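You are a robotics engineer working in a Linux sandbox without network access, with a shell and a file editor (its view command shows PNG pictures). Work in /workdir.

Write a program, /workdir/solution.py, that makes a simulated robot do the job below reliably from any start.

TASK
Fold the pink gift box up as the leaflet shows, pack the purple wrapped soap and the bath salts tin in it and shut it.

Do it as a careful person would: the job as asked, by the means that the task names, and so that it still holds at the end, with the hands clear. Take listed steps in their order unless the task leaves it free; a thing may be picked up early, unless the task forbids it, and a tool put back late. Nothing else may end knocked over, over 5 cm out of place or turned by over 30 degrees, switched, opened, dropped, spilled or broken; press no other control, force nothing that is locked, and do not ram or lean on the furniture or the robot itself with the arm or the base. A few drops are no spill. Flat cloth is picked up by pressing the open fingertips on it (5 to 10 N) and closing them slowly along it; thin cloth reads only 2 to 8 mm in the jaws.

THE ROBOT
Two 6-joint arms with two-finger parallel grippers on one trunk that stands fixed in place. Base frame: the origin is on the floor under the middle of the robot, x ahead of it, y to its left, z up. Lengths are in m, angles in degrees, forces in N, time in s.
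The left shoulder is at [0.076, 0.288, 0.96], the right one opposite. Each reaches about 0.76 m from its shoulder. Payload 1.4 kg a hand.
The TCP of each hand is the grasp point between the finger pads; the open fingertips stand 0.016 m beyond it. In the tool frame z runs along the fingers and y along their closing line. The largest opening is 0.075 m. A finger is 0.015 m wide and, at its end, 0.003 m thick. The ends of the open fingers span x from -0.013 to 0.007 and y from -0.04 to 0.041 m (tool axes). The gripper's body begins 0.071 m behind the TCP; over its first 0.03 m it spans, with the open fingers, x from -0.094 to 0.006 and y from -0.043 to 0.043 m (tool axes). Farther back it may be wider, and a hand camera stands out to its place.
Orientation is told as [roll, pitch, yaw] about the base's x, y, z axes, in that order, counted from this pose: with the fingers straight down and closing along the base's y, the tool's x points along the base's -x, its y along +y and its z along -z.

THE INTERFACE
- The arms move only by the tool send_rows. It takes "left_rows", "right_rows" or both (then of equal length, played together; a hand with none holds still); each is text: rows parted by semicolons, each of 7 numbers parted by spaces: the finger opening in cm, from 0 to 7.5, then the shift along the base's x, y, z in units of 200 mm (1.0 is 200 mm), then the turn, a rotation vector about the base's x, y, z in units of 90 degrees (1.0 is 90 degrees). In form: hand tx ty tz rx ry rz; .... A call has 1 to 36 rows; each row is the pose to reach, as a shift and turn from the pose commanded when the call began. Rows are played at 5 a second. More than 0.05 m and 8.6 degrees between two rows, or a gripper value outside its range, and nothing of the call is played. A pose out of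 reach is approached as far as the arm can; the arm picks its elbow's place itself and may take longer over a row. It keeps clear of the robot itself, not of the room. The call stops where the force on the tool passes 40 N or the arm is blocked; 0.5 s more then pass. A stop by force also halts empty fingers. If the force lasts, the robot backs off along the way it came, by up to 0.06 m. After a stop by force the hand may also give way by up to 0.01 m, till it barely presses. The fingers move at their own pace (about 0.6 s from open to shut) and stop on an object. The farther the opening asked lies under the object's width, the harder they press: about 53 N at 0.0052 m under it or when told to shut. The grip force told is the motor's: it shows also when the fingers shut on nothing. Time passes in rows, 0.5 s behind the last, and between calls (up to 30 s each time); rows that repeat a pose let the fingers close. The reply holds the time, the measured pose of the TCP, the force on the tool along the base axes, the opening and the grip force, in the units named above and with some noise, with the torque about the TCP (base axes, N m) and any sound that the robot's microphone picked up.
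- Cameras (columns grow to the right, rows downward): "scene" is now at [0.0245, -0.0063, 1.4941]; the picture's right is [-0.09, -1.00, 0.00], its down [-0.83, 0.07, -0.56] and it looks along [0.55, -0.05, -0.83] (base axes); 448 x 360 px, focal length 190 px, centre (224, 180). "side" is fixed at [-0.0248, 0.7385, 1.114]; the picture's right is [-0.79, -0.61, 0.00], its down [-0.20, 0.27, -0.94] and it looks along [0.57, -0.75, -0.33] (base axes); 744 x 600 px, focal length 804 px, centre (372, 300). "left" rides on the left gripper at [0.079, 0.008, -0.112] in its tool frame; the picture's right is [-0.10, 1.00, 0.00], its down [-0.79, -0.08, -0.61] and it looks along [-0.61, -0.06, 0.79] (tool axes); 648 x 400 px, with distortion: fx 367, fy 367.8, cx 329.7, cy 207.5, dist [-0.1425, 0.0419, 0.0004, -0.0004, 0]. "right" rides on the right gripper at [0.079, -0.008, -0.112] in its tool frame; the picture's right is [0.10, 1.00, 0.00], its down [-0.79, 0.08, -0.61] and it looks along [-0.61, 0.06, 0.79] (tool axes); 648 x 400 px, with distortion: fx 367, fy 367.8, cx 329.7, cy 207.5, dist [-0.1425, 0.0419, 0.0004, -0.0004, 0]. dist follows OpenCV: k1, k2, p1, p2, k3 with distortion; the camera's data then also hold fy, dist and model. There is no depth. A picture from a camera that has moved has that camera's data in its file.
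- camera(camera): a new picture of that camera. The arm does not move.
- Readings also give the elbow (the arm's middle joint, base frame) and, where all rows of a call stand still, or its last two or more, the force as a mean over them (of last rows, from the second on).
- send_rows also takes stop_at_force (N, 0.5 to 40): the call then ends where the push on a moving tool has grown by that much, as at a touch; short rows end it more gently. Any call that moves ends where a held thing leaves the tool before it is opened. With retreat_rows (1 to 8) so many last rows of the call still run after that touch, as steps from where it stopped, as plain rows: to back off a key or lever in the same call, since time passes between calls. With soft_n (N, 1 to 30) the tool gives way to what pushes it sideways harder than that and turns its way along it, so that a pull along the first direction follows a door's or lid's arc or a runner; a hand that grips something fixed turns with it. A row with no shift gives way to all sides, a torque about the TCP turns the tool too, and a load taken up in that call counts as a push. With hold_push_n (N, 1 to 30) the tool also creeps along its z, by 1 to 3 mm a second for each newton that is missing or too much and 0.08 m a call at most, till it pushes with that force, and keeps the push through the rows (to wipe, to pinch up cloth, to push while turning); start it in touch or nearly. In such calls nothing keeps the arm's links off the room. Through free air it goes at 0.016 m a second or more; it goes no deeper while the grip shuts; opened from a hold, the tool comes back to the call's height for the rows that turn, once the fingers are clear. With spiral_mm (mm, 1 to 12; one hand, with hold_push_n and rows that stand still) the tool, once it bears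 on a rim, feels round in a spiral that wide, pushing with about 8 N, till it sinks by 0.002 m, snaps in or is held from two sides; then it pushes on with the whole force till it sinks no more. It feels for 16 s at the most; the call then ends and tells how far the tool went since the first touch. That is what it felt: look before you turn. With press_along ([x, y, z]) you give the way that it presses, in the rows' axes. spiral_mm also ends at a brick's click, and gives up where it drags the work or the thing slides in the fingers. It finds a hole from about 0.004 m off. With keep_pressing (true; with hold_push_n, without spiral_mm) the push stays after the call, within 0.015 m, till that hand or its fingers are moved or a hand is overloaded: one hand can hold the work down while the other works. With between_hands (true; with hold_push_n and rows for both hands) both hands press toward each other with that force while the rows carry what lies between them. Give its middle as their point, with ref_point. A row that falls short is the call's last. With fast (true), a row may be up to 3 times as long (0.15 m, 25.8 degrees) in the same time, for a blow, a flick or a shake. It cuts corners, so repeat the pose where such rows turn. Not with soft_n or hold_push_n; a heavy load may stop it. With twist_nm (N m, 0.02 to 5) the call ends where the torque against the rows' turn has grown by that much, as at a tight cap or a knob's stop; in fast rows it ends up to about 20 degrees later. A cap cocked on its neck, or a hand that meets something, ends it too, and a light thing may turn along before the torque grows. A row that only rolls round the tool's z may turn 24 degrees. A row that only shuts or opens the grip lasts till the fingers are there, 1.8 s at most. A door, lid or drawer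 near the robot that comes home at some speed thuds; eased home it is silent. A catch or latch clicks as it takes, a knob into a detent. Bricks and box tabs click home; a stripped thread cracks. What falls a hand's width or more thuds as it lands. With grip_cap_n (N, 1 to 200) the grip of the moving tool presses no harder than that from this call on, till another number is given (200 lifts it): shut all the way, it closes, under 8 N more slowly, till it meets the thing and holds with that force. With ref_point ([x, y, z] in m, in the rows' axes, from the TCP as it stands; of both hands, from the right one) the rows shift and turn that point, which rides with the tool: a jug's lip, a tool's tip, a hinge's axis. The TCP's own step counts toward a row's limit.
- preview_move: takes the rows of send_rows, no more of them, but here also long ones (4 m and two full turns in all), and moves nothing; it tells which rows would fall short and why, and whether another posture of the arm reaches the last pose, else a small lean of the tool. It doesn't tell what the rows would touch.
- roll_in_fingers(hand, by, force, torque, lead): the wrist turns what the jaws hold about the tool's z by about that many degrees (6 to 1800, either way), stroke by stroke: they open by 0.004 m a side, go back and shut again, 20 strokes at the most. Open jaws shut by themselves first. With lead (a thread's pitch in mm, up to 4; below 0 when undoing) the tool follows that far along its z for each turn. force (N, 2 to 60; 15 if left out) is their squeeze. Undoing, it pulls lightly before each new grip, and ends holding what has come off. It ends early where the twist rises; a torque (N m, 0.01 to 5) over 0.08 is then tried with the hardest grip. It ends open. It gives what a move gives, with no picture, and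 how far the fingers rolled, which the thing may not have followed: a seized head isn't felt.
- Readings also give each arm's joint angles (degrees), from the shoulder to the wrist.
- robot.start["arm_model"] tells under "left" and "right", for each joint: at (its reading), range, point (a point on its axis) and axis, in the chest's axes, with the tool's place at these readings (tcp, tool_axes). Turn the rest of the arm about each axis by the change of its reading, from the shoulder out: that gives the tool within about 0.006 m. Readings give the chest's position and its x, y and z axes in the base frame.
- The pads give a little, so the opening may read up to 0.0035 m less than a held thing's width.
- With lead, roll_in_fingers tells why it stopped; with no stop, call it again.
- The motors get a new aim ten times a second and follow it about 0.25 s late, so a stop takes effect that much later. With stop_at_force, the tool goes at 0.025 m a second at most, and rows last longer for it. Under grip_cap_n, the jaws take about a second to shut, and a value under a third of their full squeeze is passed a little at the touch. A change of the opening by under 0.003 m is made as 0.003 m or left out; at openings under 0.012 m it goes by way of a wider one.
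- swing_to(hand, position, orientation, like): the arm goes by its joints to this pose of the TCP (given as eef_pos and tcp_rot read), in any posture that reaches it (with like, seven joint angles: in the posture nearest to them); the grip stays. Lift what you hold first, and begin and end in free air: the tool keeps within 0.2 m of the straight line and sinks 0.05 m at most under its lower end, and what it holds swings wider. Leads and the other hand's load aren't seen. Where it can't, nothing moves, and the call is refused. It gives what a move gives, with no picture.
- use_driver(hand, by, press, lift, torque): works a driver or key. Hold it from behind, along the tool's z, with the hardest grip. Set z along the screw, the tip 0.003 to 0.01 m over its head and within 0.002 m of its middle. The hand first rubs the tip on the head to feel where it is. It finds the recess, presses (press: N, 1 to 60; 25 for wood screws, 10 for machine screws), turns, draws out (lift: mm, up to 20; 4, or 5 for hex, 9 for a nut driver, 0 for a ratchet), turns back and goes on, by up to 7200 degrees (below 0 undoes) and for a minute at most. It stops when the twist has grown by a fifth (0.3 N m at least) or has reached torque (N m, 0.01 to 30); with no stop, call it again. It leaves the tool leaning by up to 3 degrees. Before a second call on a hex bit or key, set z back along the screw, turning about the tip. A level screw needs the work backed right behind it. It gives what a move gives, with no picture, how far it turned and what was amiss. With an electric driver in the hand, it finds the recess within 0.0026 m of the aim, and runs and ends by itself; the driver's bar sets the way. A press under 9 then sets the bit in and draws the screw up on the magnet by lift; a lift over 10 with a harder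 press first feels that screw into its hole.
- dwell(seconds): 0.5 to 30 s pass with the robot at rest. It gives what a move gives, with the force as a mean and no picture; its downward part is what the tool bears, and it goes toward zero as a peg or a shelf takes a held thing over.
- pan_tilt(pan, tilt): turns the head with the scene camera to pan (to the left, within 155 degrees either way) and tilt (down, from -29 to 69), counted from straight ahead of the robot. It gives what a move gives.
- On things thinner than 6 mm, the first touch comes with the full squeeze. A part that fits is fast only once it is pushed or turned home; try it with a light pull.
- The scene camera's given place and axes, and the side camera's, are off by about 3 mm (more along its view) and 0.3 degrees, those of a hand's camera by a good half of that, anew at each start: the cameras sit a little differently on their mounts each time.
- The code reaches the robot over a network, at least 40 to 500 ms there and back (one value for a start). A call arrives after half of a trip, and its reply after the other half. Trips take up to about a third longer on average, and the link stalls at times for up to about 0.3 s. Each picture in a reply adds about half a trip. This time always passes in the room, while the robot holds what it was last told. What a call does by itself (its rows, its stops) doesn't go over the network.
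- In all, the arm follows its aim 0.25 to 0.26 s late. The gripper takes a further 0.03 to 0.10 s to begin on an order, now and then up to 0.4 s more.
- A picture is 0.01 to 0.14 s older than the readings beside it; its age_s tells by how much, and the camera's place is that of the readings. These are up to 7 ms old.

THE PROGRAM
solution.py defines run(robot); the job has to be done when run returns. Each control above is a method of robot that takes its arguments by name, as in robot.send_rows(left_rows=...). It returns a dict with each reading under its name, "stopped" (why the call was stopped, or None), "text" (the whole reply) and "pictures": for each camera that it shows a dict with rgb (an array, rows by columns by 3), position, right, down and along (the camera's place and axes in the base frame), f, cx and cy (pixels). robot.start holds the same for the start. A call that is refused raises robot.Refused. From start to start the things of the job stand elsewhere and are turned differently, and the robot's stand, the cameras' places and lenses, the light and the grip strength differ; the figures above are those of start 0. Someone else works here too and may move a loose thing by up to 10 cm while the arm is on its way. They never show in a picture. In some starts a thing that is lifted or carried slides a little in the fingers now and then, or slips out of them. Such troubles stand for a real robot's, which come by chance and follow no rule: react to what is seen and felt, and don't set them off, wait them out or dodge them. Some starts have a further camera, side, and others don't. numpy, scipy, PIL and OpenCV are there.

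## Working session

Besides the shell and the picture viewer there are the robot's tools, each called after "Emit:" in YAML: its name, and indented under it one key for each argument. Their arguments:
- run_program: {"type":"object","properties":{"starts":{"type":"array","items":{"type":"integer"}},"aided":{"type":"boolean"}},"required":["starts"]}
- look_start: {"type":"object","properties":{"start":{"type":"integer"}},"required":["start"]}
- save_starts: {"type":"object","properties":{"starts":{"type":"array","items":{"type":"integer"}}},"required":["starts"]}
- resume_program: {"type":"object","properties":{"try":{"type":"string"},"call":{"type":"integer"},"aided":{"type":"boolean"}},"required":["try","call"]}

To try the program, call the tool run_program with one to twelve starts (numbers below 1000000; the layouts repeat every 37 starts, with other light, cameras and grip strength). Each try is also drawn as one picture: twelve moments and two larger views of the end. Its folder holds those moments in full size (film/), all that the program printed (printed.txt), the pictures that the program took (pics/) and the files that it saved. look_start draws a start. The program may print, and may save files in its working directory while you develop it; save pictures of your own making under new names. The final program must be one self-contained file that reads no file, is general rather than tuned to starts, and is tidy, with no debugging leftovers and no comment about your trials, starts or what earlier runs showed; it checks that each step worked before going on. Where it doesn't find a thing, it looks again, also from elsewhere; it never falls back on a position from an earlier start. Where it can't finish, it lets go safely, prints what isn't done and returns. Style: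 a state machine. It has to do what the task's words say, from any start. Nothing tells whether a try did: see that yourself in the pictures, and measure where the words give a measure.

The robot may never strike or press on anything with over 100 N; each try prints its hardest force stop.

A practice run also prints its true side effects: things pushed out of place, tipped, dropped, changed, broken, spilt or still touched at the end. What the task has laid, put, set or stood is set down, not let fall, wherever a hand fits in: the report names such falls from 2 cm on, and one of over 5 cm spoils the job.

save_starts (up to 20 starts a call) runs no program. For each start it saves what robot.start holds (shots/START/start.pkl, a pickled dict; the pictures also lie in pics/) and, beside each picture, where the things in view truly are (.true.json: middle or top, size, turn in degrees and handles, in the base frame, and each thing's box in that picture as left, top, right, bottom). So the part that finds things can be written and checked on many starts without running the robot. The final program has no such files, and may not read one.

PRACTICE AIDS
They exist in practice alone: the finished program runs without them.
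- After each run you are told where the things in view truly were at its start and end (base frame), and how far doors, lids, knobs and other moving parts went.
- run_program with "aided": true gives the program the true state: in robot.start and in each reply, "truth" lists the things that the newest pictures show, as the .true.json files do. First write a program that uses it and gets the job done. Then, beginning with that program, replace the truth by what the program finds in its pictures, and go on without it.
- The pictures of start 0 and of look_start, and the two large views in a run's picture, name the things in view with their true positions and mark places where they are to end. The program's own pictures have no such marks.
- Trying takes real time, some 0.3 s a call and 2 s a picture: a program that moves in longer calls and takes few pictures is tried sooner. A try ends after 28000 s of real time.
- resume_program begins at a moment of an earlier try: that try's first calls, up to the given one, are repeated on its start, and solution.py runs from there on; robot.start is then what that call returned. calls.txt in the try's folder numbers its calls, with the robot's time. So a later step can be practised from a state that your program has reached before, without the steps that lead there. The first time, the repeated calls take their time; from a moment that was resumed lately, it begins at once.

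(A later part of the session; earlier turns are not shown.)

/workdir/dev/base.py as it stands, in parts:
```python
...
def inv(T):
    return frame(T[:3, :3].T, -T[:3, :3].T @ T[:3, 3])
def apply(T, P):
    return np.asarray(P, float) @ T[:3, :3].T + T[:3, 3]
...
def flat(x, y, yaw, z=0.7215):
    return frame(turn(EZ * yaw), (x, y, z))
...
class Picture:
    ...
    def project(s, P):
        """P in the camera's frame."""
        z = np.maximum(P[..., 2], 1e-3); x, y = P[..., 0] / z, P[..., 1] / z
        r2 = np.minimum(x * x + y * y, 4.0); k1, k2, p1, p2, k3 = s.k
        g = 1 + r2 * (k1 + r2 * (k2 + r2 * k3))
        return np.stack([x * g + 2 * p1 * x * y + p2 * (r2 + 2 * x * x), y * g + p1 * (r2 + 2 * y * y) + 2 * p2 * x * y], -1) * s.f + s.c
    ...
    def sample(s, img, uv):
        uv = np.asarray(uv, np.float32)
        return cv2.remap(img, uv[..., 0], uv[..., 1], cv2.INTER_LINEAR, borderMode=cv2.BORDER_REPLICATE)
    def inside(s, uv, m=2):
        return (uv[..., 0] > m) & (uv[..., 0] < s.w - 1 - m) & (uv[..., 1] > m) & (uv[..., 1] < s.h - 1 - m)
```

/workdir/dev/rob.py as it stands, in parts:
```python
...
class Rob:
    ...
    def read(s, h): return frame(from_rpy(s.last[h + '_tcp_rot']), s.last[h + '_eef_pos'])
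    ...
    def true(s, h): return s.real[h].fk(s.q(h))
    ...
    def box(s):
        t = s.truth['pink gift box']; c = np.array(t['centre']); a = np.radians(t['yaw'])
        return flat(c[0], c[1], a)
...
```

View /workdir/view/a.png

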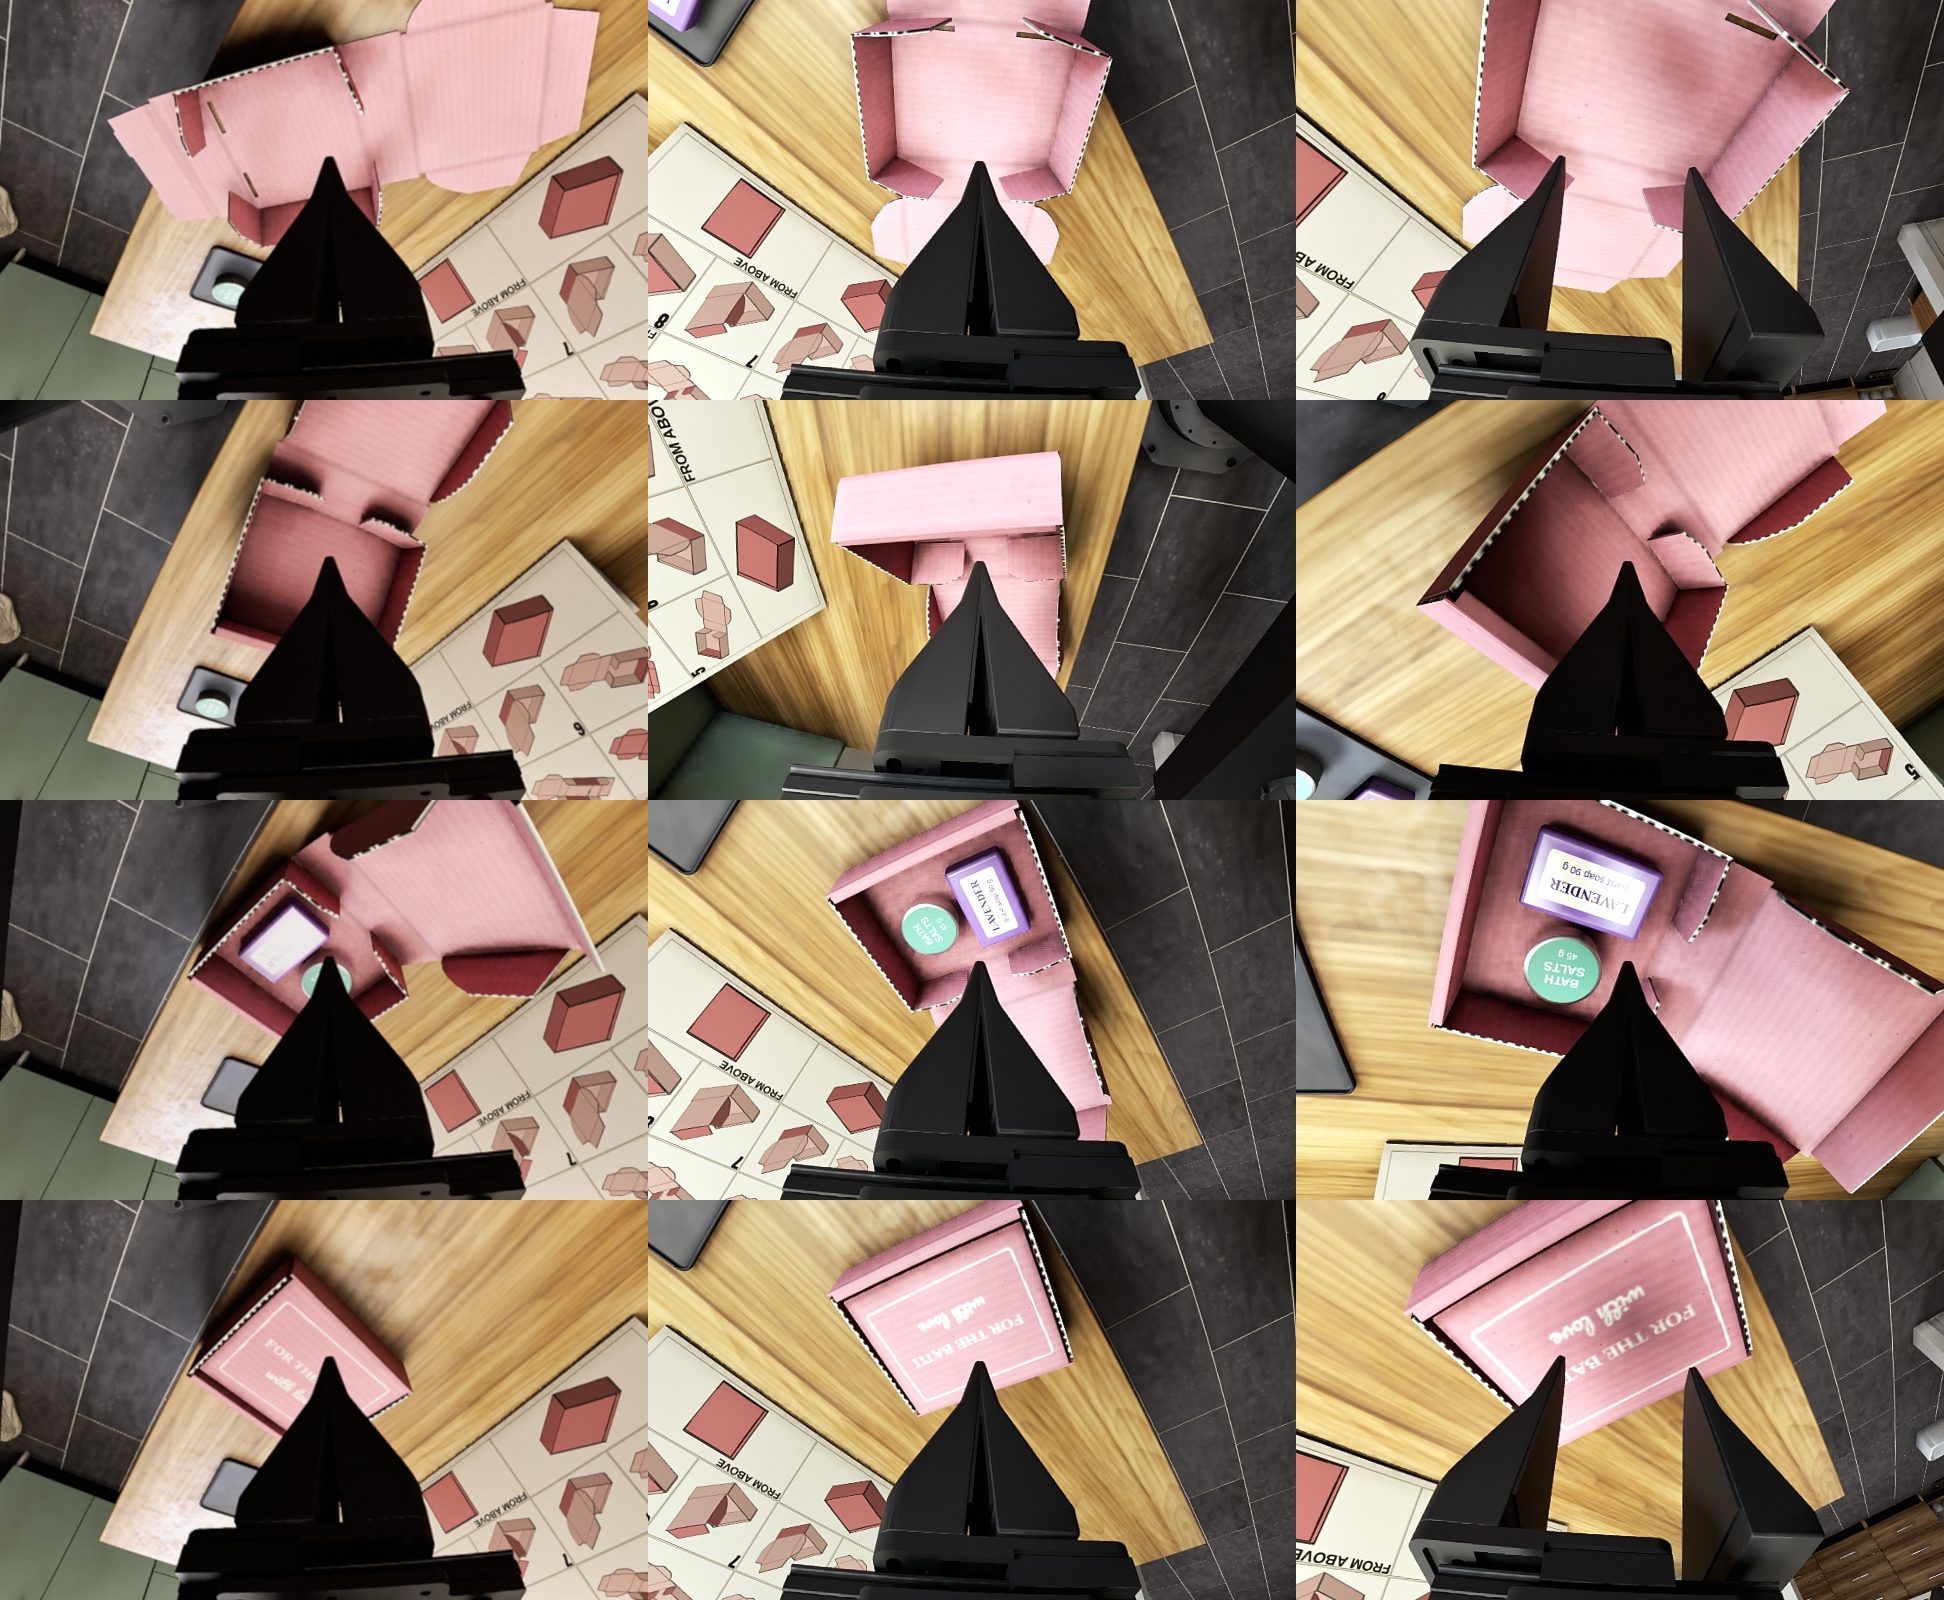

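```bash
cd /workdir; cat > /tmp/a.py <<'E'
import pickle,glob,collections,re
seen=collections.Counter(); ex={}
for f in sorted(glob.glob('runs/0[2-6]*/log.pkl')):
    try: log=pickle.load(open(f,'rb'))
    except Exception as e: continue
    for n,k,r,c in log:
        if r.get('stopped') or 'out of reach' in r.get('text',''):
            key=re.sub(r'[-\d.]+','#',str(r.get('stopped')))[:60]; seen[key]+=1; ex[key]=(r['stopped'],[l for l in r['text'].split('\n') if not re.match(r'(left|right)_|chest|head|time',l)])
for k,v in seen.items(): print(v,str(ex[k])[:700]); print()
log=pickle.load(open('runs/066_start0/log.pkl','rb'))
print([ (n,{a:b for a,b in r['pic'].items() if a!='rgb'}) for n,k,r,c in log if n=='camera' and k['camera']=='left'][0])
E
python3 /tmp/a.py
python3 - <<'E'
import json,glob
for k in range(0,37,1):
    T={}
    for f in glob.glob(f'/workdir/shots/{k}/pics/*.true.json'):
        for t in json.load(open(f))['things']: T[t['name']]=t
    if k<2: print(sorted(T))
    print(k,[(T[n]['centre'][:2],T[n]['yaw']) for n in ('pink gift box','purple wrapped soap') if n in T],end='; ' if k%2 else '\n')
E
```

```text
5 ('stopped in row 8 (left hand): the held thing left the tool; the commanded pose is now the measured one', ["left joints allow a turn about the tool's z of: [40.0, -200.0]", 'stops so far: 2', 'stopped in row 8 (left hand): the held thing left the tool; the commanded pose is now the measured one'])

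12 (None, ["left hand out of reach, approached as far as the arm can: row 2 (row 2: the arm can't take that pose from this posture; short by 0.013 m and 3.0 degrees)", "left joints allow a turn about the tool's z of: [0.0, 0.0]", 'stops so far: 5, the hardest at 40 N'])

3 ('stopped in row 17 (left hand): the arm was blocked (hand on something outside); the commanded pose is now the measured one', ["left joints allow a turn about the tool's z of: [30.0, -200.0]", 'stops so far: 2', 'stopped in row 17 (left hand): the arm was blocked (hand on something outside); the commanded pose is now the measured one'])

2 ('stopped in row 17 (right hand): the held thing left the tool; the commanded pose is now the measured one', ["right joints allow a turn about the tool's z of: [70.0, -20.0]", 'stops so far: 2', 'stopped in row 17 (right hand): the held thing left the tool; the commanded pose is now the measured one'])

1 ('stopped in row 3 (right hand): the force on the tool passed its limit at 40 N (the readings are from after the stop); the commanded pose is now the measured one', ["right joints allow a turn about the tool's z of: [150.0, -90.0]", 'stops so far: 1, the hardest at 40 N', 'stopped in row 3 (right hand): the force on the tool passed its limit at 40 N (the readings are from after the stop); the commanded pose is now the measured one'])

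4 ('stopped in row 8 (right hand): the arm was blocked (hand on something outside); the commanded pose is now the measured one', ["right joints allow a turn about the tool's z of: [150.0, -90.0]", 'stops so far: 3', 'stopped in row 8 (right hand): the arm was blocked (hand on something outside); the commanded pose is now the measured one'])

1 ('stopped in row 36 (right hand): the arm was blocked; the commanded pose is now the measured one', ["right joints allow a turn about the tool's z of: [20.0, 0.0]", 'stops so far: 5, the hardest at 40 N', 'stopped in row 36 (right hand): the arm was blocked; the commanded pose is now the measured one'])

1 ('stopped in row 14 (left hand): the force on the tool passed its limit at 40 N (the readings are from after the stop); the commanded pose is now the measured one', ["left joints allow a turn about the tool's z of: [0.0, 0.0]", 'stops so far: 1, the hardest at 40 N', 'stopped in row 14 (left hand): the force on the tool passed its limit at 40 N (the readings are from after the stop); the commanded pose is now the measured one'])

('camera', {'position': array([0.3076, 0.1992, 1.0435]), 'right': array([ 0.8367,  0.5474, -0.0128]), 'down': array([ 0.393 , -0.5842,  0.7101]), 'along': array([ 0.3813, -0.5992, -0.704 ]), 'f': 367.0, 'cx': 329.7, 'cy': 207.5, 'fy': 367.8, 'dist': array([-0.1425,  0.0419,  0.0004, -0.0004,  0.    ]), 'model': 'radial', 'age_s': 0.1})
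['bath salts tin', 'pink gift box', 'pink gift box back wall', 'pink gift box front wall', 'pink gift box inner wall', 'pink gift box inside', 'pink gift box left back ear', 'pink gift box left front ear', 'pink gift box left lid wing', 'pink gift box left side', 'pink gift box lid', 'pink gift box right back ear', 'pink gift box right front ear', 'pink gift box right side', 'pink gift box wall top', 'purple wrapped soap']
0 [([0.462, 0.098], -14.0), ([0.556, -0.25], -80.0)]
['bath salts tin', 'pink gift box', 'pink gift box back wall', 'pink gift box front wall', 'pink gift box inner wall', 'pink gift box inside', 'pink gift box left back ear', 'pink gift box left front ear', 'pink gift box left side', 'pink gift box lid', 'pink gift box right back ear', 'pink gift box right front ear', 'pink gift box right lid wing', 'pink gift box right side', 'pink gift box wall top', 'purple wrapped soap']
1 [([0.469, 0.245], 168.0), ([0.505, -0.186], -75.0)]; 2 [([0.426, 0.262], -176.0), ([0.491, -0.143], -78.0)]
3 [([0.397, 0.243], -148.0), ([0.502, -0.154], -99.0)]; 4 [([0.511, 0.112], 147.0), ([0.588, -0.248], -79.0)]
5 [([0.488, 0.076], 163.0), ([0.562, -0.322], -93.0)]; 6 [([0.35, 0.246], -150.0), ([0.438, -0.209], -82.0)]
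7 [([0.501, 0.246], 33.0), ([0.582, -0.192], -67.0)]; 8 [([0.332, 0.26], 175.0), ([0.441, -0.163], -92.0)]
9 [([0.447, 0.222], 172.0), ([0.489, -0.214], -83.0)]; 10 [([0.478, 0.181], -180.0), ([0.494, -0.2], -88.0)]
11 [([0.421, 0.273], -4.0), ([0.547, -0.165], -109.0)]; 12 [([0.416, 0.267], 2.0), ([0.507, -0.185], -73.0)]
13 [([0.429, 0.266], -167.0), ([0.51, -0.119], -94.0)]; 14 [([0.472, 0.175], 174.0), ([0.604, -0.256], -85.0)]
15 [([0.486, 0.102], 145.0), ([0.555, -0.261], -93.0)]; 16 [([0.48, 0.195], 162.0), ([0.598, -0.204], -91.0)]
17 [([0.41, 0.244], 15.0), ([0.457, -0.21], -83.0)]; 18 [([0.357, 0.158], -160.0), ([0.452, -0.259], -82.0)]
19 [([0.472, 0.23], 172.0), ([0.596, -0.199], -85.0)]; 20 [([0.552, 0.21], 143.0), ([0.643, -0.156], -78.0)]
21 [([0.448, 0.183], 160.0), ([0.436, -0.25], -92.0)]; 22 [([0.475, 0.044], 29.0), ([0.495, -0.287], -71.0)]
23 [([0.449, 0.321], -9.0), ([0.482, -0.08], -59.0)]; 24 [([0.419, 0.221], 165.0), ([0.459, -0.16], -92.0)]
25 [([0.482, 0.136], 141.0), ([0.539, -0.239], -79.0)]; 26 [([0.467, 0.191], 148.0), ([0.555, -0.274], -106.0)]
27 [([0.494, 0.259], 162.0), ([0.598, -0.115], -96.0)]; 28 [([0.495, 0.133], 169.0), ([0.606, -0.244], -78.0)]
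29 [([0.398, 0.248], -160.0), ([0.485, -0.19], -81.0)]; 30 [([0.452, 0.229], -163.0), ([0.533, -0.178], -107.0)]
31 [([0.372, 0.163], 6.0), ([0.45, -0.214], -92.0)]; 32 [([0.381, 0.14], 161.0), ([0.489, -0.243], -81.0)]
33 [([0.528, 0.173], -173.0), ([0.586, -0.211], -89.0)]; 34 [([0.474, 0.274], -174.0), ([0.544, -0.098], -82.0)]
35 [([0.553, 0.113], 153.0), ([0.608, -0.302], -89.0)]; 36 [([0.491, 0.209], -17.0), ([0.482, -0.224], -100.0)]
```

```bash
cd /workdir; cat > /tmp/b.py <<'E'
exec(open('dev/base.py').read()); exec(open('dev/box.py').read())
import pickle,json,glob
rng=np.random.default_rng(0)
out={c:[] for c in('scene','left')}
for k in range(37):
    st=pickle.load(open(f'shots/{k}/start.pkl','rb'))
    t=[t for f in glob.glob(f'shots/{k}/pics/*.true.json') for t in json.load(open(f))['things'] if t['name']=='pink gift box'][0]
    B=flat(*t['centre'][:2],np.radians(t['yaw']))
    for c in out:
        p=Picture(st['pictures'][c]); im=cv2.GaussianBlur(p.rgb,(0,0),1).astype(np.float32)
        def col(P):
            uv=p.project(apply(inv(p.pose),P)); ok=p.inside(uv); v=p.sample(im,uv[None])[0][ok]; return v[v.max(1)>110]
        a=col(apply(B,np.c_[rng.uniform(-.05,.05,500),rng.uniform(-.1,.22,500),np.zeros(500)]))
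        if len(a)<50: continue
        hsv=cv2.cvtColor(im/255,cv2.COLOR_RGB2HSV); w=im[(hsv[...,0]>22)&(hsv[...,0]<55)&(hsv[...,1]>.3)&(hsv[...,2]>.45)]
        out[c].append((k,np.median(a,0),np.median(w,0)))
for c,v in out.items():
    print(c)
    A=np.array([a for k,a,w in v]); W=np.array([w for k,a,w in v])
    f=lambda X:np.c_[X[:,1],X[:,0]-X[:,1],X[:,2]-X[:,1]]
    for name,X in (('pink',A),('wood',W)):
        for i,n in enumerate(('G','R-G','B-G')): print(name,n,' '.join(f'{x:4.0f}' for x in f(X)[:,i]))
E
python3 /tmp/b.py
```

```text
scene
pink G  194  218  232  203  239  197  217  245  211  207  187  192  197  236  202  223  227  192  189  210  180  222  224  184  217  236  218  240  237  197  219  209  199  216  253  215  208
pink R-G   46   27   19   46   15   53   36    9   39   47   45   42   41   18   30   31   27   53   48   44   34   22   31   40   34   18   36   14   18   34   35   44   33   37    1   39   37
pink B-G   -7   10    4   -3   -5   -0    4   -6    2    2   -4    2    1   -3    5    2   -1   -0   -7   -6    2    1    1    1    2   -0   -4   -3   -2   -4    2   -2    9   -0    1   -4    3
wood G  179  161  183  164  181  147  182  186  155  176  157  172  174  188  161  175  191  171  155  178  142  164  174  165  169  197  165  193  176  155  172  174  162  180  176  175  171
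wood R-G   35   28   31   42   49   45   34   36   38   42   37   30   33   42   32   36   31   41   40   42   33   39   44   35   36   37   47   40   54   37   38   39   30   39   46   40   34
wood B-G  -66  -54  -68  -63  -71  -55  -69  -73  -61  -55  -59  -55  -68  -68  -57  -66  -70  -59  -61  -67  -56  -61  -62  -56  -65  -71  -66  -68  -69  -59  -63  -60  -56  -62  -64  -69  -59
left
pink G  203  208  214  214  218  193  187  229  208  194  177  198  208  210  241  252  254  168  223  227  220  220  175  180  218  207  210  226  246  220  216  191  209  226  241  195  219
pink R-G   49   30   38   41   31   47   36   23   47   61   43   56   47   33   13    2    0   41   31   27   35   35   33   35   36   34   43   20    8   34   38   37   44   29    8   41   35
pink B-G   -1    8   -5    1    4    5    4   -2   -2   -8   -1   -0   -4    4    4   -4    0    5   -5    1   -2   -1    4    2    5   -5   -7   -1   -2   -2    9    5    5    1   13   -5    4
wood G  168  156  183  178  181  137  162  194  155  158  143  182  194  169  173  197  208  159  175  177  169  156  119  152  171  177  171  189  189  182  175  136  168  181  190  147  188
wood R-G   42   34   43   39   38   42   29   28   50   65   37   42   41   32   40   42   32   26   50   42   39   52   28   27   47   42   38   32   39   36   36   38   39   46   23   42   33
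wood B-G  -64  -56  -66  -66  -66  -53  -63  -69  -65  -59  -53  -57  -65  -63  -63  -77  -75  -48  -69  -67  -66  -60  -44  -53  -71  -65  -69  -65  -73  -66  -61  -55  -58  -67  -64  -59  -56
```

```bash
cd /workdir; python3 -c "
import cv2,numpy as np
ims=[cv2.imread(f'shots/{k}/pics/000_{c}.png') for k,c in ((14,'left'),(15,'left'),(16,'left'),(28,'left'),(34,'left'),(22,'left'))]
cv2.imwrite('view/a.png',np.vstack([np.hstack(ims[:3]),np.hstack(ims[3:])]))"
```

```text
(no output)
```

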